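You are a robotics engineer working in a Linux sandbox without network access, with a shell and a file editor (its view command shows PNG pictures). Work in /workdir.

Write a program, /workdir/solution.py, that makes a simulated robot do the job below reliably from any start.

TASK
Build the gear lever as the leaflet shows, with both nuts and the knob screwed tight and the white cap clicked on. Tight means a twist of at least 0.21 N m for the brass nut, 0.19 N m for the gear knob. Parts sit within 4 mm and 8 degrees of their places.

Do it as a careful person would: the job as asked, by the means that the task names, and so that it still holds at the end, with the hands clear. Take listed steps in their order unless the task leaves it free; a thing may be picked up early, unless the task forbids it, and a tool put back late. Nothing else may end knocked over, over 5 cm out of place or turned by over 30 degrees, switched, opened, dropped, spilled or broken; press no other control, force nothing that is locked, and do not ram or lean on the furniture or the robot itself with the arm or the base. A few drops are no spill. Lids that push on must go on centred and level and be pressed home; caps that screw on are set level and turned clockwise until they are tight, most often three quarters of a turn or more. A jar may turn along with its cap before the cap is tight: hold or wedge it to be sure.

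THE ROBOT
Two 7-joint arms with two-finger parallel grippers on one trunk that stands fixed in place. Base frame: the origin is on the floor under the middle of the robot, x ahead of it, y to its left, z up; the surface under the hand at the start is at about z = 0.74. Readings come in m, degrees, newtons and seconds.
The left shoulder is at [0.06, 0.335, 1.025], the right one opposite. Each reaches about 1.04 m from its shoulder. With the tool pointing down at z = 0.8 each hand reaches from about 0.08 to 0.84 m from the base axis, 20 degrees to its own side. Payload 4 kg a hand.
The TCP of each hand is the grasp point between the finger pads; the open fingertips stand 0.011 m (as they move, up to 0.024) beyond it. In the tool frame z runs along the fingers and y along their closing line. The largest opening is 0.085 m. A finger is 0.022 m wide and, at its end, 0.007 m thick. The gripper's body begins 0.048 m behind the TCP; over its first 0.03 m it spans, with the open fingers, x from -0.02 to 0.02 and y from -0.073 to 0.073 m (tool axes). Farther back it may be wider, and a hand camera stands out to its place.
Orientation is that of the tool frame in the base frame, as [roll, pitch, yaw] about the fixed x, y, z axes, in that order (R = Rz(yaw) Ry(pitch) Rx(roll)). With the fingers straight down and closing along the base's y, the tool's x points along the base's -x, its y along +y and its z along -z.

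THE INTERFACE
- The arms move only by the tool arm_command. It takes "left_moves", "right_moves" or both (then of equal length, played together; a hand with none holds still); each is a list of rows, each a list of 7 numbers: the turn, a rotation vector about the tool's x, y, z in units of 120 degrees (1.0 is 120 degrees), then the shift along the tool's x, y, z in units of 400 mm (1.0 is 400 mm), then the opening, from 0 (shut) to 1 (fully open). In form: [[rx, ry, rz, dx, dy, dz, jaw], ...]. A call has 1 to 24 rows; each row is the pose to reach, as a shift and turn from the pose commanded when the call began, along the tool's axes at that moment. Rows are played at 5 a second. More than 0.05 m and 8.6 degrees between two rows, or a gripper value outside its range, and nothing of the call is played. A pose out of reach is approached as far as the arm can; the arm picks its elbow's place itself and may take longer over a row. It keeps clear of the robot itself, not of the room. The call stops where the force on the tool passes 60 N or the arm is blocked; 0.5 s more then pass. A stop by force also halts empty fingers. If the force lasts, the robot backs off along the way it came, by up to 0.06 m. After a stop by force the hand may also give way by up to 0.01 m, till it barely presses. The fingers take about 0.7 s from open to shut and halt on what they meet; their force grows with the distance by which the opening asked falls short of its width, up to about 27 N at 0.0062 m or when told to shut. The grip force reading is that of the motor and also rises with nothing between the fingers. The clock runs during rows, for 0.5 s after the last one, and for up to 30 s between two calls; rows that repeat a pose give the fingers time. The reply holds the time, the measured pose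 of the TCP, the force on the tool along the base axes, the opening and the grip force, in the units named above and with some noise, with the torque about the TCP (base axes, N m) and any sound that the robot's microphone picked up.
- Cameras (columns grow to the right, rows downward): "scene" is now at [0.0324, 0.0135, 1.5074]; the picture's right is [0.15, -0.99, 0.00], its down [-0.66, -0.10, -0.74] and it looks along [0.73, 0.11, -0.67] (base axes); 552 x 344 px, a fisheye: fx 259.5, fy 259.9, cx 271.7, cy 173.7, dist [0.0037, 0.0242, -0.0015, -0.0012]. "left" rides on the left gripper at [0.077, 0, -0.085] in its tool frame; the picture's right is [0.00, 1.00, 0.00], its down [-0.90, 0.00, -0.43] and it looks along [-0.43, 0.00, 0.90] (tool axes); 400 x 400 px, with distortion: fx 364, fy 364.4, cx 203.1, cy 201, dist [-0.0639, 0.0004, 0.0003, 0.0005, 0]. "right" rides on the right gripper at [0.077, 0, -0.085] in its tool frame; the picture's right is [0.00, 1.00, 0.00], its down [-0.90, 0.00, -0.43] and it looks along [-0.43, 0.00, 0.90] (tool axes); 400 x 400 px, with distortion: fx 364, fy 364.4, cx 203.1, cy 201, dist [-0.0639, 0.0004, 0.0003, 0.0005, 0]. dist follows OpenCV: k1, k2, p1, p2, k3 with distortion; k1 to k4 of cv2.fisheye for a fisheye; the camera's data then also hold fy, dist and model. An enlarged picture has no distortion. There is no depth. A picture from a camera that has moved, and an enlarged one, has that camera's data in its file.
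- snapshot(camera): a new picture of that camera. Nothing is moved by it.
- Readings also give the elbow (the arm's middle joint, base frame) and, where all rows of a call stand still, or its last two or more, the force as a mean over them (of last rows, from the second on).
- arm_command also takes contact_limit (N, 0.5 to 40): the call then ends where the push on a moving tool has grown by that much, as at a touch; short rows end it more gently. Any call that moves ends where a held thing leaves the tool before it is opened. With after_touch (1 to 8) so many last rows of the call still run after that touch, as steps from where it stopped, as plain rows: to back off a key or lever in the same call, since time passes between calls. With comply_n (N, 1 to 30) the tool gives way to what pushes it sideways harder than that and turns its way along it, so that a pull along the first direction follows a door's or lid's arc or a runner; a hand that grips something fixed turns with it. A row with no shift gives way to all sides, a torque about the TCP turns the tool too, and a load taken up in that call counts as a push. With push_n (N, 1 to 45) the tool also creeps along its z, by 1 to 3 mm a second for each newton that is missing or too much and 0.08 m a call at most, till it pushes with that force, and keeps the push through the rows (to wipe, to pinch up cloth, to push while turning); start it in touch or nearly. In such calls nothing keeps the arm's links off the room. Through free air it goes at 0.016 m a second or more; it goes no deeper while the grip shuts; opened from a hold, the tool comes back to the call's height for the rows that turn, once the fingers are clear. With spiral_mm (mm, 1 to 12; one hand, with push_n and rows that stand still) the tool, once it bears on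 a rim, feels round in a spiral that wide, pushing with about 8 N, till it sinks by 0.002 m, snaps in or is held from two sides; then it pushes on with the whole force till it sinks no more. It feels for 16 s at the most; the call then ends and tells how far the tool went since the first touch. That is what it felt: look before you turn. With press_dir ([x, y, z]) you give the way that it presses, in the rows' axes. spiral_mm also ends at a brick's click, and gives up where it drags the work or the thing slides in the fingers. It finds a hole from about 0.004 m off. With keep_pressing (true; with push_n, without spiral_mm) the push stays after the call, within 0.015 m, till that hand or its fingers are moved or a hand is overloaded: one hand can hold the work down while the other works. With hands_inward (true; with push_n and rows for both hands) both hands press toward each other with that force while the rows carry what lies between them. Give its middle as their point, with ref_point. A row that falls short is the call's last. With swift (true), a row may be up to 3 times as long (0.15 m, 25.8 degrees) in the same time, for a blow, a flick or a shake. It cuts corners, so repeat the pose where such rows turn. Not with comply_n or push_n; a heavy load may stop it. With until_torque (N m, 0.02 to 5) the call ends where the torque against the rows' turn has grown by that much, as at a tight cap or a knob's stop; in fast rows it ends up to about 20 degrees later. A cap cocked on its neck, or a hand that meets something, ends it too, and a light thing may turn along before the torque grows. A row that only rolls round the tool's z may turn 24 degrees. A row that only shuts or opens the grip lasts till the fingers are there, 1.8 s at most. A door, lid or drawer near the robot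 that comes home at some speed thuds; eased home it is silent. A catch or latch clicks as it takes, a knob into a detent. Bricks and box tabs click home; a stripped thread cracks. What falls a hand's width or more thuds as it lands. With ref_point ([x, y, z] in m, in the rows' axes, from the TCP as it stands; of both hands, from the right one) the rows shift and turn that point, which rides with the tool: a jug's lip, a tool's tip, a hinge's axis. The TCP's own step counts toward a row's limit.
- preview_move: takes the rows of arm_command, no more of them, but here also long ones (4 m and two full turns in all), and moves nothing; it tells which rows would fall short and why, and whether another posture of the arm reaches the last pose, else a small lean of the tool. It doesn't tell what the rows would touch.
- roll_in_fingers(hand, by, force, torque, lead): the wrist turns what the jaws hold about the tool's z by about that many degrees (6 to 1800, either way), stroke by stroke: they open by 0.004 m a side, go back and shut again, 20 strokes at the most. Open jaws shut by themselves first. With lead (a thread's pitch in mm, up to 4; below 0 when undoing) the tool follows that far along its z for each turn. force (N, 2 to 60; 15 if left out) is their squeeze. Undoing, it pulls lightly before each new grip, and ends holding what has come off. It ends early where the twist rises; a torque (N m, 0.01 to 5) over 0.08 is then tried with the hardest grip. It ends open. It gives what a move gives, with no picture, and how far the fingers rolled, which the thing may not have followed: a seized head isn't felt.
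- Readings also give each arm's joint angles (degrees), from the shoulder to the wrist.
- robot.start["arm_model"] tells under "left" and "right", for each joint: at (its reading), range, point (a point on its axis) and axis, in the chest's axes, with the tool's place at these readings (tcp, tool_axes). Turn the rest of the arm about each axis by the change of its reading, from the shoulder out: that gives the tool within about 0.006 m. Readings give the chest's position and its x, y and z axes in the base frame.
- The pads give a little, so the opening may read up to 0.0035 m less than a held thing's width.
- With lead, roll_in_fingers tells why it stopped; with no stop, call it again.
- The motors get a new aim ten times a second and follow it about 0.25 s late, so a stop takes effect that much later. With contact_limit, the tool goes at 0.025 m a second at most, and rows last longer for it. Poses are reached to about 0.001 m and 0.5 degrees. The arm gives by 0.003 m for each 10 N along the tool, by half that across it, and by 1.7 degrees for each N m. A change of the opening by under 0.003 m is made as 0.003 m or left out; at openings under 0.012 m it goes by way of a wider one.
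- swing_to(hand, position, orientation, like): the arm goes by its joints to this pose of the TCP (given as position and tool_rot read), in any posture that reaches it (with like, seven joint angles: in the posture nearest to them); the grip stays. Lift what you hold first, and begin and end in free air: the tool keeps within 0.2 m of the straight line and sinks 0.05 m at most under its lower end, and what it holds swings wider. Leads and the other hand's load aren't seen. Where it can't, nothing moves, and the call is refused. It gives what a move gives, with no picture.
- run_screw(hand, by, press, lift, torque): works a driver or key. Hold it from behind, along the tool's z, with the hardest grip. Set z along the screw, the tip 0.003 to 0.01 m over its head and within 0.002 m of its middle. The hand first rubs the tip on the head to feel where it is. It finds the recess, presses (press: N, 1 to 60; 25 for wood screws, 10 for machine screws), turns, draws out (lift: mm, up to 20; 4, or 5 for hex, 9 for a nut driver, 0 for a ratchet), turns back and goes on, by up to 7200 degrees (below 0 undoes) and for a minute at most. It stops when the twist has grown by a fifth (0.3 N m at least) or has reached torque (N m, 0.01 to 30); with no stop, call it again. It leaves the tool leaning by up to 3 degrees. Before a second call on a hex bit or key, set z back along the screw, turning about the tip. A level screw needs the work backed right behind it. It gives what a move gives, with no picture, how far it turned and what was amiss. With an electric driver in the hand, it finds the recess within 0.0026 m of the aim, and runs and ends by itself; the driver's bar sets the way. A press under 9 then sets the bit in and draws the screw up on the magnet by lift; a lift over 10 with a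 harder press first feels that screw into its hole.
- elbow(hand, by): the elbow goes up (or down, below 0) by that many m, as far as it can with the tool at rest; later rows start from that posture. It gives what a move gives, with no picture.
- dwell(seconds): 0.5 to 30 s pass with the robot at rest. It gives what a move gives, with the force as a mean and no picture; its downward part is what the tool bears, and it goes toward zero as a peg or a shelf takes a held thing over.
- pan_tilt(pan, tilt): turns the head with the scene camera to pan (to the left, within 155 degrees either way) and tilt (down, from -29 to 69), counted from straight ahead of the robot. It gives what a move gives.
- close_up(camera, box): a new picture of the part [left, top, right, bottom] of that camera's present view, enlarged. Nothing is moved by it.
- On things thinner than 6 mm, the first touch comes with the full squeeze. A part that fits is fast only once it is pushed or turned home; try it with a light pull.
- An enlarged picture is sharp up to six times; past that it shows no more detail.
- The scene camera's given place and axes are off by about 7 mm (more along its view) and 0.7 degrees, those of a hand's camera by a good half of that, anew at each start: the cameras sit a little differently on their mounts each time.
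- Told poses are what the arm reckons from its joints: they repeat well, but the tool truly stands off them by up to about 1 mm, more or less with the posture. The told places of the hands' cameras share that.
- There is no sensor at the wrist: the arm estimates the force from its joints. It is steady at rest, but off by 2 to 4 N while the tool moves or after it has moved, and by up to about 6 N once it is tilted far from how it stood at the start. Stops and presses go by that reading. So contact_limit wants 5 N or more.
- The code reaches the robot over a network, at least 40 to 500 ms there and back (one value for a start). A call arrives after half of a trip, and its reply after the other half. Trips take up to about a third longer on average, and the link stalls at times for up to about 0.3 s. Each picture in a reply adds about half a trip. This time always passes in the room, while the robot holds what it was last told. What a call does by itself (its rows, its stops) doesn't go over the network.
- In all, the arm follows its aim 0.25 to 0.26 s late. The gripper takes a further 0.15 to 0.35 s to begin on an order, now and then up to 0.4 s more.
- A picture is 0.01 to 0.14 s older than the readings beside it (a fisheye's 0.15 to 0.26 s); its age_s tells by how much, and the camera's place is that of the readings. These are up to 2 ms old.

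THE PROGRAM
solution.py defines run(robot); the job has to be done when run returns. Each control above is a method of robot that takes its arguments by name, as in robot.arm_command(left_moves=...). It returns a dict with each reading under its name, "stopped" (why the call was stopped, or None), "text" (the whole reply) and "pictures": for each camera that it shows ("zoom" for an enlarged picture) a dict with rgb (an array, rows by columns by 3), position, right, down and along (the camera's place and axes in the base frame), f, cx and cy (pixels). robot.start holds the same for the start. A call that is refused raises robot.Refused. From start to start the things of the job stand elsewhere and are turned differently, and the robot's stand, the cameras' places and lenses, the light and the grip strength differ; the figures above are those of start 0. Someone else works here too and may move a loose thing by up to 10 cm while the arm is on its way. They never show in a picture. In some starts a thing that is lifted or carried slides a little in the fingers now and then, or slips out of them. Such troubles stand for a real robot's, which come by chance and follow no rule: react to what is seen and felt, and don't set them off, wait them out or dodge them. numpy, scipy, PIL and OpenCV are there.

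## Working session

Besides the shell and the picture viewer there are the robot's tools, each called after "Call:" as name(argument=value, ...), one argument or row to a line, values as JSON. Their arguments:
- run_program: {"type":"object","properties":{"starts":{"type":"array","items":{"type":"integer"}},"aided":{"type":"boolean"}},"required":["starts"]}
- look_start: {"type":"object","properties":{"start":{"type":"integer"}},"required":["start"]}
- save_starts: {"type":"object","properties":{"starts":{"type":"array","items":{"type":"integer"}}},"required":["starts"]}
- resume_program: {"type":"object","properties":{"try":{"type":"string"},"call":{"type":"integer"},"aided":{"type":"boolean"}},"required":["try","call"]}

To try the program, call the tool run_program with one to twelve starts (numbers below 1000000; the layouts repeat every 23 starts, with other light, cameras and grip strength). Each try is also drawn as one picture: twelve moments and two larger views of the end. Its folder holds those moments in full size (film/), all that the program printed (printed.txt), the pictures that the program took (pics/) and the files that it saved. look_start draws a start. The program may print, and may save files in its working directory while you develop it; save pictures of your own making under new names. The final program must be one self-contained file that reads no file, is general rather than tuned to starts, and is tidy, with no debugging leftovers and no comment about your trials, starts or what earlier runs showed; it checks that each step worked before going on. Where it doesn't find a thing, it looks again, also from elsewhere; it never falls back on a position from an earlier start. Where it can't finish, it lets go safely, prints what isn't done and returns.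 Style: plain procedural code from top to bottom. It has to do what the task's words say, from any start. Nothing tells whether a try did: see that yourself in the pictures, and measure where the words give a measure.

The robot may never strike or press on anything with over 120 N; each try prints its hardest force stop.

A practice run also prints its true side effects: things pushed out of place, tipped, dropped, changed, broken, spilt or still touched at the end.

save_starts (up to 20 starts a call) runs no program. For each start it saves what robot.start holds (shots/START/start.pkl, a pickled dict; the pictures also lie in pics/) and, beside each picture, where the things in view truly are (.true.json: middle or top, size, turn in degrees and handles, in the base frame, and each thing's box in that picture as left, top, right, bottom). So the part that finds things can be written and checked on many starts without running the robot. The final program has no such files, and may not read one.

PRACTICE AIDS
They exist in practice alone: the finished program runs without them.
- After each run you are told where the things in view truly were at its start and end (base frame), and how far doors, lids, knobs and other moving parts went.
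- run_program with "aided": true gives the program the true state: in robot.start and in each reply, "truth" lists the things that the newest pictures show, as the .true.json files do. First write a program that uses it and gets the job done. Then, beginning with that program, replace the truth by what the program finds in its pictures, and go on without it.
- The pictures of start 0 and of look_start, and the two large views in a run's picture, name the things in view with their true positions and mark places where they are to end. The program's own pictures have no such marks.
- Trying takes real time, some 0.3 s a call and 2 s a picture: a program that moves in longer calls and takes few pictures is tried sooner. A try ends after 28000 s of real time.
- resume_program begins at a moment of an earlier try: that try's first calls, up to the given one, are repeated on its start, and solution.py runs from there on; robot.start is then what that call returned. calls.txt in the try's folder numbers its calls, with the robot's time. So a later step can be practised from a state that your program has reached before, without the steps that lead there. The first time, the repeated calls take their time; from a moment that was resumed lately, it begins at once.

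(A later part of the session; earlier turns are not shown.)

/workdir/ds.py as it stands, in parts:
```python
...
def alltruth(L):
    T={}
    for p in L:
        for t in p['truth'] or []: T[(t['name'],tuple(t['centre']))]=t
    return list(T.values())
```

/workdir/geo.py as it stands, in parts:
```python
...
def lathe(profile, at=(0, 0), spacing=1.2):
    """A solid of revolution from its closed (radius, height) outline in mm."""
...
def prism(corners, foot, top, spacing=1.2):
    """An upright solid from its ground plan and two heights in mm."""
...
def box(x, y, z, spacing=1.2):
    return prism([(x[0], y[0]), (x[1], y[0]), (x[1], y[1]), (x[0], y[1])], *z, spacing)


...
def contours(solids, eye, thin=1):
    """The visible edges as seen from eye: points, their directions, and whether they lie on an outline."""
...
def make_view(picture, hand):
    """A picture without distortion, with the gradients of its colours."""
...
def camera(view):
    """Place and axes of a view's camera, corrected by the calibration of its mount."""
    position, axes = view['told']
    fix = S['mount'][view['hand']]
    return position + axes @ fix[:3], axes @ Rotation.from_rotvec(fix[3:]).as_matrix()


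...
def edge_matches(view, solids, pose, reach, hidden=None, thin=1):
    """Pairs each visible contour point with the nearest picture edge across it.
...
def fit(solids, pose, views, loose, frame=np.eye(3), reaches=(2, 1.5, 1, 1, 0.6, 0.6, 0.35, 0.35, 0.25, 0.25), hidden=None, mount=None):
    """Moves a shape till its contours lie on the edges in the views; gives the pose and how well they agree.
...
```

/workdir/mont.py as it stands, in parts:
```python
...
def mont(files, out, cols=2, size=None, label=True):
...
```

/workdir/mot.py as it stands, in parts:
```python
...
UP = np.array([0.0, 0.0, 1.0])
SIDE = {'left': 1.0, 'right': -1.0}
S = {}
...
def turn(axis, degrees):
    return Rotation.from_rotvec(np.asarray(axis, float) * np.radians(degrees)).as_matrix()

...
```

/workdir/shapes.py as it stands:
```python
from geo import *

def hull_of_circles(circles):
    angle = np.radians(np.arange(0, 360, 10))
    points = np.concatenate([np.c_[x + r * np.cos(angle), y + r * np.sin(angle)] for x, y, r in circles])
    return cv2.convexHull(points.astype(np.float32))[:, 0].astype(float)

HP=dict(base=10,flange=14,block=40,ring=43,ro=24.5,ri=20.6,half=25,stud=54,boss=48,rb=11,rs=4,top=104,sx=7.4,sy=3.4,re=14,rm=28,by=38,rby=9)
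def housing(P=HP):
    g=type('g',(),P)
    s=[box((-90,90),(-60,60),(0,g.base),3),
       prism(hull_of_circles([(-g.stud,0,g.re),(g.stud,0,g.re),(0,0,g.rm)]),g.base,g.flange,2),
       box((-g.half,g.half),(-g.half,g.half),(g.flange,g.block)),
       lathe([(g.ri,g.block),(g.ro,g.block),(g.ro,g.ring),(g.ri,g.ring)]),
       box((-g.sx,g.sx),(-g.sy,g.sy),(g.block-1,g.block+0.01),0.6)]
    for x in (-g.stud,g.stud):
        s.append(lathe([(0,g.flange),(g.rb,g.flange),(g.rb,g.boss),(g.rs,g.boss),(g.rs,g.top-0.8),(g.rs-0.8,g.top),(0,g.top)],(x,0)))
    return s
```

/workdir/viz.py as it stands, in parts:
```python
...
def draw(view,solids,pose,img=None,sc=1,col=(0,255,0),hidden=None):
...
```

View /tmp/m.png

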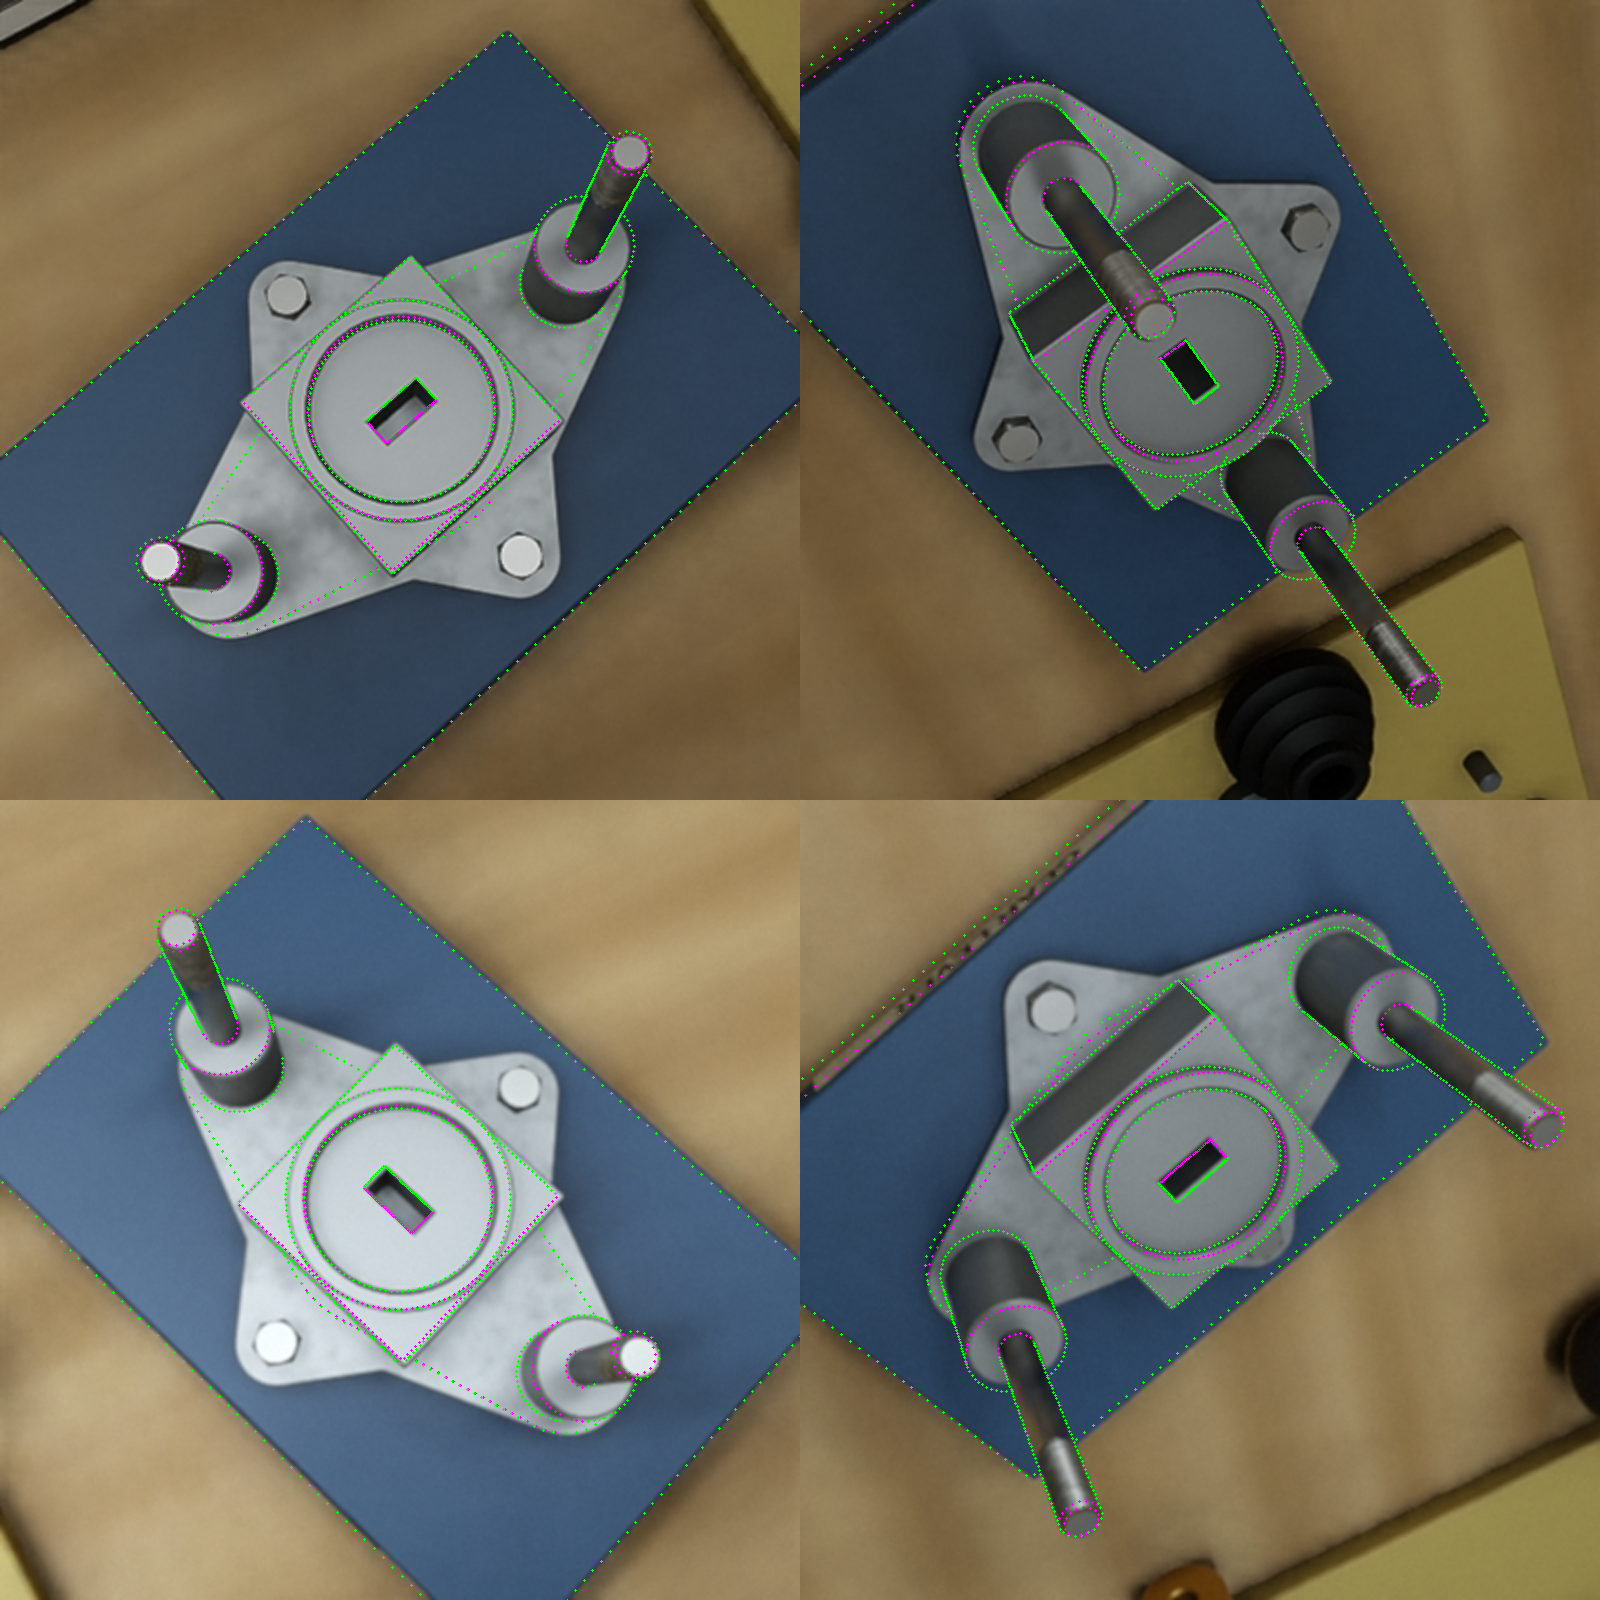

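```bash
cd /workdir && cat > shapefit.py <<'EOF'
from geo import *
from scipy.spatial import cKDTree
def shapefit(build,P,free,sets,iters=(0.8,0.6,0.5,0.4,0.3,0.3,0.25),prior=2.0):
    """sets: dicts views,pose,loose,mounts,mount(hand or None),hidden"""
    P=dict(P); P0=dict(P); n=len(free)
    for reach in iters:
        sol=build(P); eps=1e-3; pert=[build({**P,k:P[k]+eps}) for k in free]
        HH=np.eye(n)/prior**2; gg=np.array([P0[k]-P[k] for k in free])/prior**2; sc=[]
        for s in sets:
            S['mount']=s['mounts']
            s['pose'],q=fit(sol,s['pose'],s['views'],s['loose'],reaches=(reach*1.5,reach,reach),mount=s.get('mount'),hidden=s.get('hidden')); sc.append(q)
            p,R=s['pose']; lo=s['loose']
            H=np.diag(np.r_[np.r_[np.array(lo[:3])/1000,np.radians(lo[3:]),[0.005]*3,[0.008]*3]**-2.0,np.zeros(n)]); g=np.zeros(12+n)
            for v in s['views']:
                pts,ac,off,tr,rims=edge_matches(v,sol,(p,R),reach/1000,s.get('hidden'))
                if not len(pts): continue
                pos,ax=camera(v); J=np.zeros((len(pts),12+n)); J[:,:3]=ac; J[:,3:6]=np.cross(pts-p,ac)
                if s.get('mount'): J[:,6:12]=-np.c_[ac@ax,np.cross(pts-pos,ac)@ax]
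                for i,so in enumerate(pert):
                    q=contours(so,(pos-p)@R)[0]@R.T+p; d,j=cKDTree(q).query(pts)
                    J[:,12+i]=np.where(d<eps*5e-3,((q[j]-pts)*ac).sum(1)/eps,0)
                w=tr/(0.0005+reach/1000)**2; H+=J.T@(J*w[:,None]); g+=J.T@(w*off)
            A=np.linalg.solve(H[:12,:12],np.c_[H[:12,12:],g[:12]])
            HH+=H[12:,12:]-H[12:,:12]@A[:,:-1]; gg+=g[12:]-H[12:,:12]@A[:,-1]
        d=np.linalg.solve(HH,gg)
        for k,x in zip(free,d): P[k]=P[k]+x
    print('score %.2f'%np.mean(sc),{k:round(float(P[k]),2) for k in free},flush=True)
    return P
EOF
cat > /tmp/a.py <<'EOF'
import sys,time; sys.path.insert(0,'/workdir')
from shapes import *; from viz import *; from ds import *; from mont import mont; from shapefit import *
P=dict(base=10,flange=13,block=40,ring=43,ro=24.5,ri=20.6,rc=21.3,half=25,stud=54,boss=47,rb=10.5,rs=4,top=104,sx=7.4,sy=3.4,re=14,rm=32,by=40,rby=9,ry=22,ch=0.8,bx=90,byy=60,bolt=17,rbolt=4.8)
def housing(P):
    g=type('g',(),P)
    s=[box((-g.bx,g.bx),(-g.byy,g.byy),(0,g.base),3),
       prism(hull_of_circles([(-g.stud,0,g.re),(g.stud,0,g.re),(0,0,g.rm)]),g.base,g.flange,2),
       prism(hull_of_circles([(0,-g.by,g.rby),(0,g.by,g.rby),(0,0,g.ry)]),g.base,g.flange,2),
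       box((-g.half,g.half),(-g.half,g.half),(g.flange,g.block)),
       lathe([(g.ri,g.block),(g.ro,g.block),(g.ro,g.ring),(g.rc,g.ring),(g.ri,g.ring-1)]),
       box((-g.sx,g.sx),(-g.sy,g.sy),(g.block-0.1,g.block+0.01),0.6)]
    for x in (-g.stud,g.stud):
        s.append(lathe([(0,g.flange),(g.rb,g.flange),(g.rb,g.boss-0.8),(g.rb-0.8,g.boss),(g.rs,g.boss),(g.rs,g.top-g.ch),(g.rs-g.ch,g.top),(0,g.top)],(x,0)))
    return s
H=housing(P); sets=[]
for s in (0,2,3,4,6,8):
    L=log(s); t=[t for t in alltruth(L) if t['name']=='lever housing'][0]
    for h in SIDE:
        S['mount']={'left':np.zeros(6),'right':np.zeros(6)}
        V=[make_view(p,h) for p in L if p['tag']=='housing' and p['hand']==h]
        pose=(np.array([*t['centre'][:2],0.74]),turn(UP,t['yaw']))
        pose,sc=fit(H,pose,V,(10,10,0.02,0.01,0.01,5),reaches=(4,3,3,2,2,1.5,1,1,.6,.6),mount=h)
        sets.append(dict(views=V,pose=(pose[0]*[1,1,0]+[0,0,0.74],pose[1]),loose=(10,10,0.002,0.01,0.01,5),mounts=S['mount'],mount=h,t=t))
P=shapefit(housing,P,[k for k in P if k!='top'],sets,iters=(1.5,1.2,1,0.8,0.6,0.5,0.4,0.3,0.3,0.25))
for s in sets: print(((s['pose'][0]-s['t']['centre'])[:2]*1000).round(1),(s['mounts'][s['mount']]*1000).round(1))
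H=housing(P); ims=[]
for s in (sets[0],sets[4]):
    S['mount']=s['mounts']; ims+=[draw(v,H,s['pose'],sc=2) for v in s['views'][1:2]]
mont(ims,'/tmp/m.png',2)
EOF
time python3 /tmp/a.py
```

```text
score 0.65 {'base': 12.69, 'flange': 17.45, 'block': 38.95, 'ring': 41.67, 'ro': 23.94, 'ri': 19.93, 'rc': 21.3, 'half': 25.43, 'stud': 53.2, 'boss': 46.11, 'rb': 10.73, 'rs': 3.82, 'sx': 7.18, 'sy': 3.23, 're': 14.63, 'rm': 35.3, 'by': 40.28, 'rby': 10.6, 'ry': 19.53, 'ch': 0.84, 'bx': 88.52, 'byy': 59.06, 'bolt': 17.0, 'rbolt': 4.8}
[0.7 1. ] [-0.6  0.3  6.3  1.2 -2.   1.1]
[ 0.2 -0. ] [ 3.1 -0.9  4.7  4.   1.6  3.5]
[-0.1 -0.3] [-1.6  1.8  7.   2.8 -2.6 -2.9]
[-0.5  0.7] [ 1.2  1.5  8.4 -7.6 -4.4 -4.3]
[ 2.4 -0.1] [ 1.2  0.9  8.   1.5 -4.  -2.8]
[-0.  -0.4] [-1.6  6.   6.2  0.8  0.7 -4.1]
[-1.2  0.1] [ 0.4  1.4 -0.1 -0.4 -0.9  6.3]
[ 0.9 -0.1] [ 2.   2.9  1.6  7.2 -0.5  3.4]
[ 0.3 -1.1] [ 5.3  3.  11.6  2.6  8.4  2.7]
[ 0.2 -0.3] [-0.4  1.5 -2.8 -2.7 -7.3  3.6]
[-0.6 -1. ] [-2.  -2.6  3.   1.5  5.5  0.9]
[-0.8  0.8] [ 3.3 -1.9  4.9 -2.  -8.3  8.1]
real	2m40.444s
user	3m27.079s
sys	0m2.036s
```

View /tmp/m.png

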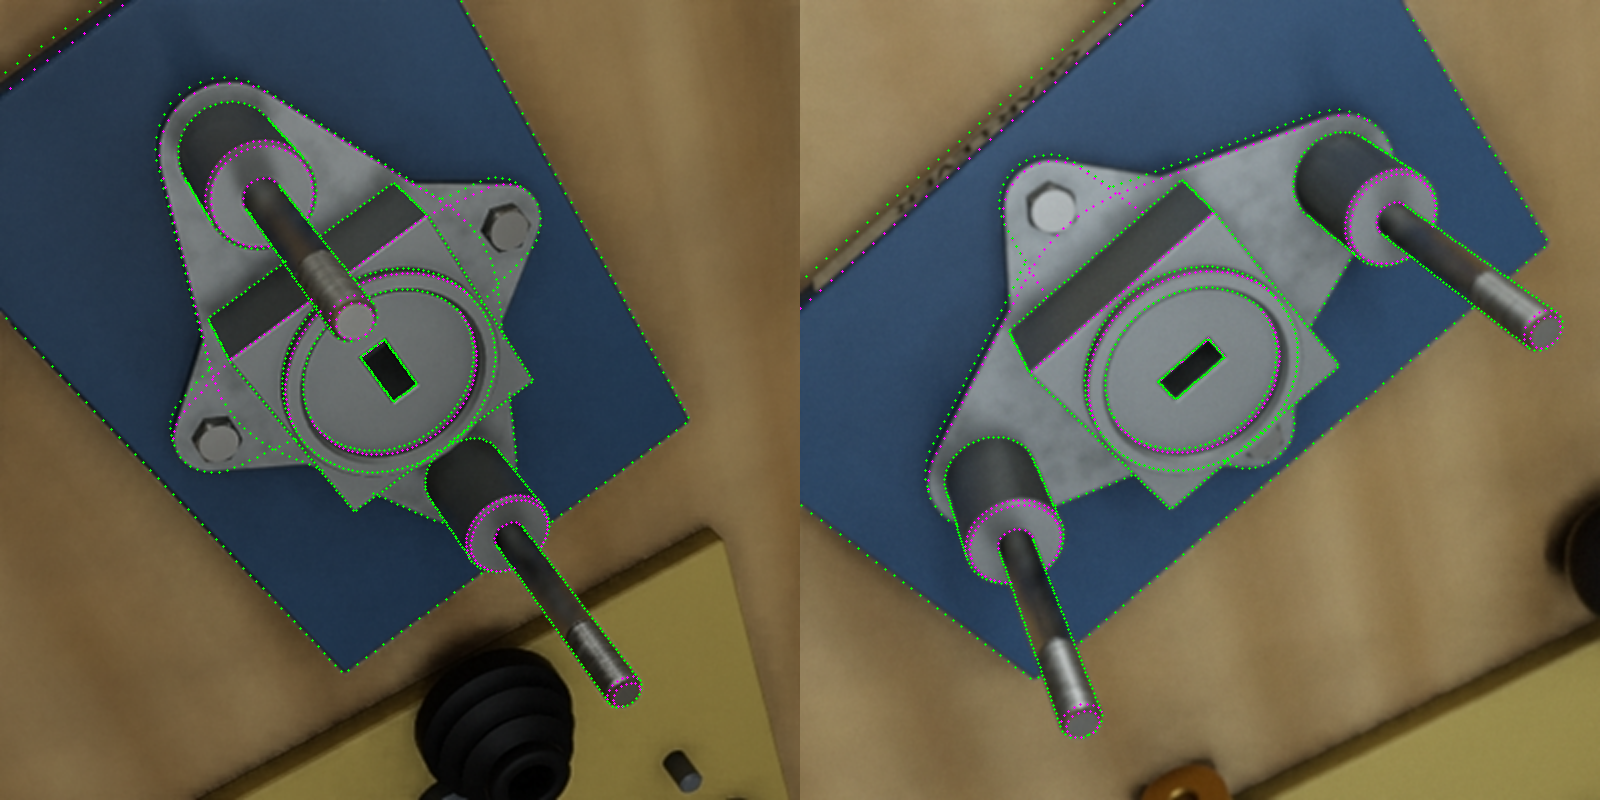

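```bash
cd /workdir && ls -la && cat mot.py
```

```text
total 92
drwxr-xr-x  7 agent agent  4096 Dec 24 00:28 .
drwxr-xr-x 22 root  root   4096 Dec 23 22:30 ..
drwxr-xr-x  2 agent agent  4096 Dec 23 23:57 __pycache__
-rw-r--r--  1 agent agent  2518 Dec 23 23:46 dev.py
-rw-r--r--  1 agent agent   536 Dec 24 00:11 ds.py
-rw-r--r--  1 agent agent  1036 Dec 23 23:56 dv.py
-rw-r--r--  1 agent agent 10810 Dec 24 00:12 geo.py
-rw-r--r--  1 agent agent   870 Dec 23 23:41 mont.py
-rw-r--r--  1 agent agent  4815 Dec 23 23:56 mot.py
drwxr-xr-x  2 agent agent  4096 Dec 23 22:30 pics
-rw-r--r--  1 agent agent  1554 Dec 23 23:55 rect.py
drwxr-xr-x 18 agent agent  4096 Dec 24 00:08 runs
-rw-r--r--  1 agent agent  1778 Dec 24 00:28 shapefit.py
-rw-r--r--  1 agent agent   983 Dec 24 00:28 shapes.py
drwxr-xr-x 14 agent agent  4096 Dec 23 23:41 shots
-rw-r--r--  1 agent agent  1596 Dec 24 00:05 solution.py
drwxr-xr-x  3 agent agent  4096 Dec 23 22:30 start0
-rw-r--r--  1 agent agent   548 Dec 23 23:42 tr.py
-rw-r--r--  1 agent agent  1003 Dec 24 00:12 viz.py
import numpy as np
from scipy.spatial.transform import Rotation

UP = np.array([0.0, 0.0, 1.0])
SIDE = {'left': 1.0, 'right': -1.0}
S = {}

def unit(v):
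    return v / np.maximum(np.linalg.norm(v, axis=-1, keepdims=True), 1e-12)

def turn(axis, degrees):
    return Rotation.from_rotvec(np.asarray(axis, float) * np.radians(degrees)).as_matrix()

def tool_axes(yaw, tilt=0.0):
    """Fingers down, camera toward the azimuth yaw; a positive tilt lifts the camera."""
    return turn(UP, yaw) @ turn([0, 1, 0], -tilt) @ np.diag([1.0, -1.0, -1.0])

def swing_between(a, b):
    axis = np.cross(a, b)
    if np.linalg.norm(axis) < 1e-9:
        return np.eye(3) if a @ b > 0 else turn(unit(np.cross(a, [0.6, 0.48, 0.64])), 180)
    return turn(unit(axis), np.degrees(np.arctan2(np.linalg.norm(axis), a @ b)))

def call(name, **args):
    reply = getattr(S['robot'], name)(**args)
    if 'left_position' in reply:
        S['now'] = reply
    return reply

def tcp(hand):
    now = S['now']
    return np.array(now[hand + '_position']), Rotation.from_euler('xyz', now[hand + '_tool_rot'], degrees=True).as_matrix()

def posture(hand, p, R):
    """Joint angles (degrees) of a comfortable posture for the pose, and its cost (inf if out of reach)."""
    upper, fore, wrist = 0.4207, 0.3143, 0.3095
    mirror = np.array([1.0, SIDE[hand], 1.0])
    x, z = R[:, 0] * mirror, R[:, 2] * mirror
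    reach = p * mirror - wrist * z - np.array([0.06, 0.335, 1.025])
    d = np.linalg.norm(reach)
    if not 0.27 < d < upper + fore - 0.012:
        return None, np.inf
    along = reach / d
    above = unit(UP - along * along[2])
    swivel = np.radians(np.arange(-30.0, 76.0, 7.5))[:, None]
    foot = (upper ** 2 - fore ** 2 + d * d) / (2 * d)
    elbow = foot * along + np.sqrt(upper ** 2 - foot ** 2) * (np.cos(swivel) * above + np.sin(swivel) * np.cross(above, along))
    frame = np.tile(np.eye(3), (len(swivel), 1, 1))
    q = []
    for link in (elbow / upper, (reach - elbow) / fore, np.tile(z, (len(swivel), 1))):
        v = np.einsum('nij,ni->nj', frame, link)
        a, b = np.arctan2(v[:, 1], v[:, 0]), np.arccos(np.clip(v[:, 2], -1, 1))
        frame = frame @ Rotation.from_euler('ZY', np.c_[a, b]).as_matrix()
        q += [a, b]
    v = np.einsum('nij,i->nj', frame, -x)
    q = np.degrees(np.stack(q + [np.arctan2(v[:, 1], v[:, 0])], 1)) * [-1, 1, 1, 1, 1, 1, 1]
    room = np.array([150, 120, 150, 140, 115, 112, 162]) - np.abs(q)
    cost = ((np.degrees(swivel[:, 0]) - 20) / 50) ** 2 + (np.maximum(0, 1 - room / 25) ** 2).sum(1) + np.maximum(0, 1 - q[:, 5] / 25) * 2
    cost[(room < 0).any(1)] = np.inf
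    best = int(np.argmin(cost))
    return q[best], cost[best] + max(0.0, (d - 0.69) / 0.03) ** 2

def play(hand, poses, opening=None, **options):
    """Sends TCP poses as rows, in as many calls as it takes; returns the last reply."""
    if opening is not None:
        S['jaw'][hand] = float(np.clip(opening / 0.085, 0, 1))
    p0, R0 = tcp(hand)
    while poses:
        rows = []
        for p, R in poses[:24]:
            spin = Rotation.from_matrix(R0.T @ R).as_rotvec(degrees=True)
            if rows and np.linalg.norm(spin) > 150:
                break
            rows.append([*(spin / 120), *(R0.T @ (p - p0) / 0.4), S['jaw'][hand]])
        reply = call('arm_command', **{hand + '_moves': np.array(rows).tolist()}, **options)
        if reply['stopped']:
            break
        p0, R0 = poses[len(rows) - 1]
        poses = poses[len(rows):]
    return reply

def line(start, end, step=0.04, roll=None):
    """Poses along a straight line; the tool's z swings the short way while the tool rolls about it."""
    (p0, R0), (p1, R1) = start, end
    swing = Rotation.from_matrix(swing_between(R0[:, 2], R1[:, 2])).as_rotvec(degrees=True)
    if roll is None:
        roll = roll_between(R0, R1)
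    n = int(np.ceil(max(np.linalg.norm(p1 - p0) / step, np.hypot(np.linalg.norm(swing), roll) / 7.8, 1)))
    return [(p0 + (p1 - p0) * t, turn(swing, t) @ R0 @ turn(UP, roll * t)) for t in np.arange(1, n + 1) / n]

def roll_between(R0, R1):
    M = (swing_between(R0[:, 2], R1[:, 2]) @ R0).T @ R1
    return np.degrees(np.arctan2(M[1, 0], M[0, 0]))

def move(hand, p, R=None, step=0.04, opening=None, **options):
    """A straight move that rolls the wrist the way its last joint allows."""
    start = tcp(hand)
    R = start[1] if R is None else R
    roll = roll_between(start[1], R)
    q, cost = posture(hand, np.asarray(p, float), R)
    if np.isfinite(cost):
        wanted = SIDE[hand] * (q[6] - S['now'][hand + '_joint angles'][6])
        roll += 360 * np.round((wanted - roll) / 360)
    poses = line(start, (np.asarray(p, float), R), step, roll)
    return play(hand, poses + poses[-1:], opening, **options)

def jaws(hand, opening):
    return play(hand, [tcp(hand)], opening)
```

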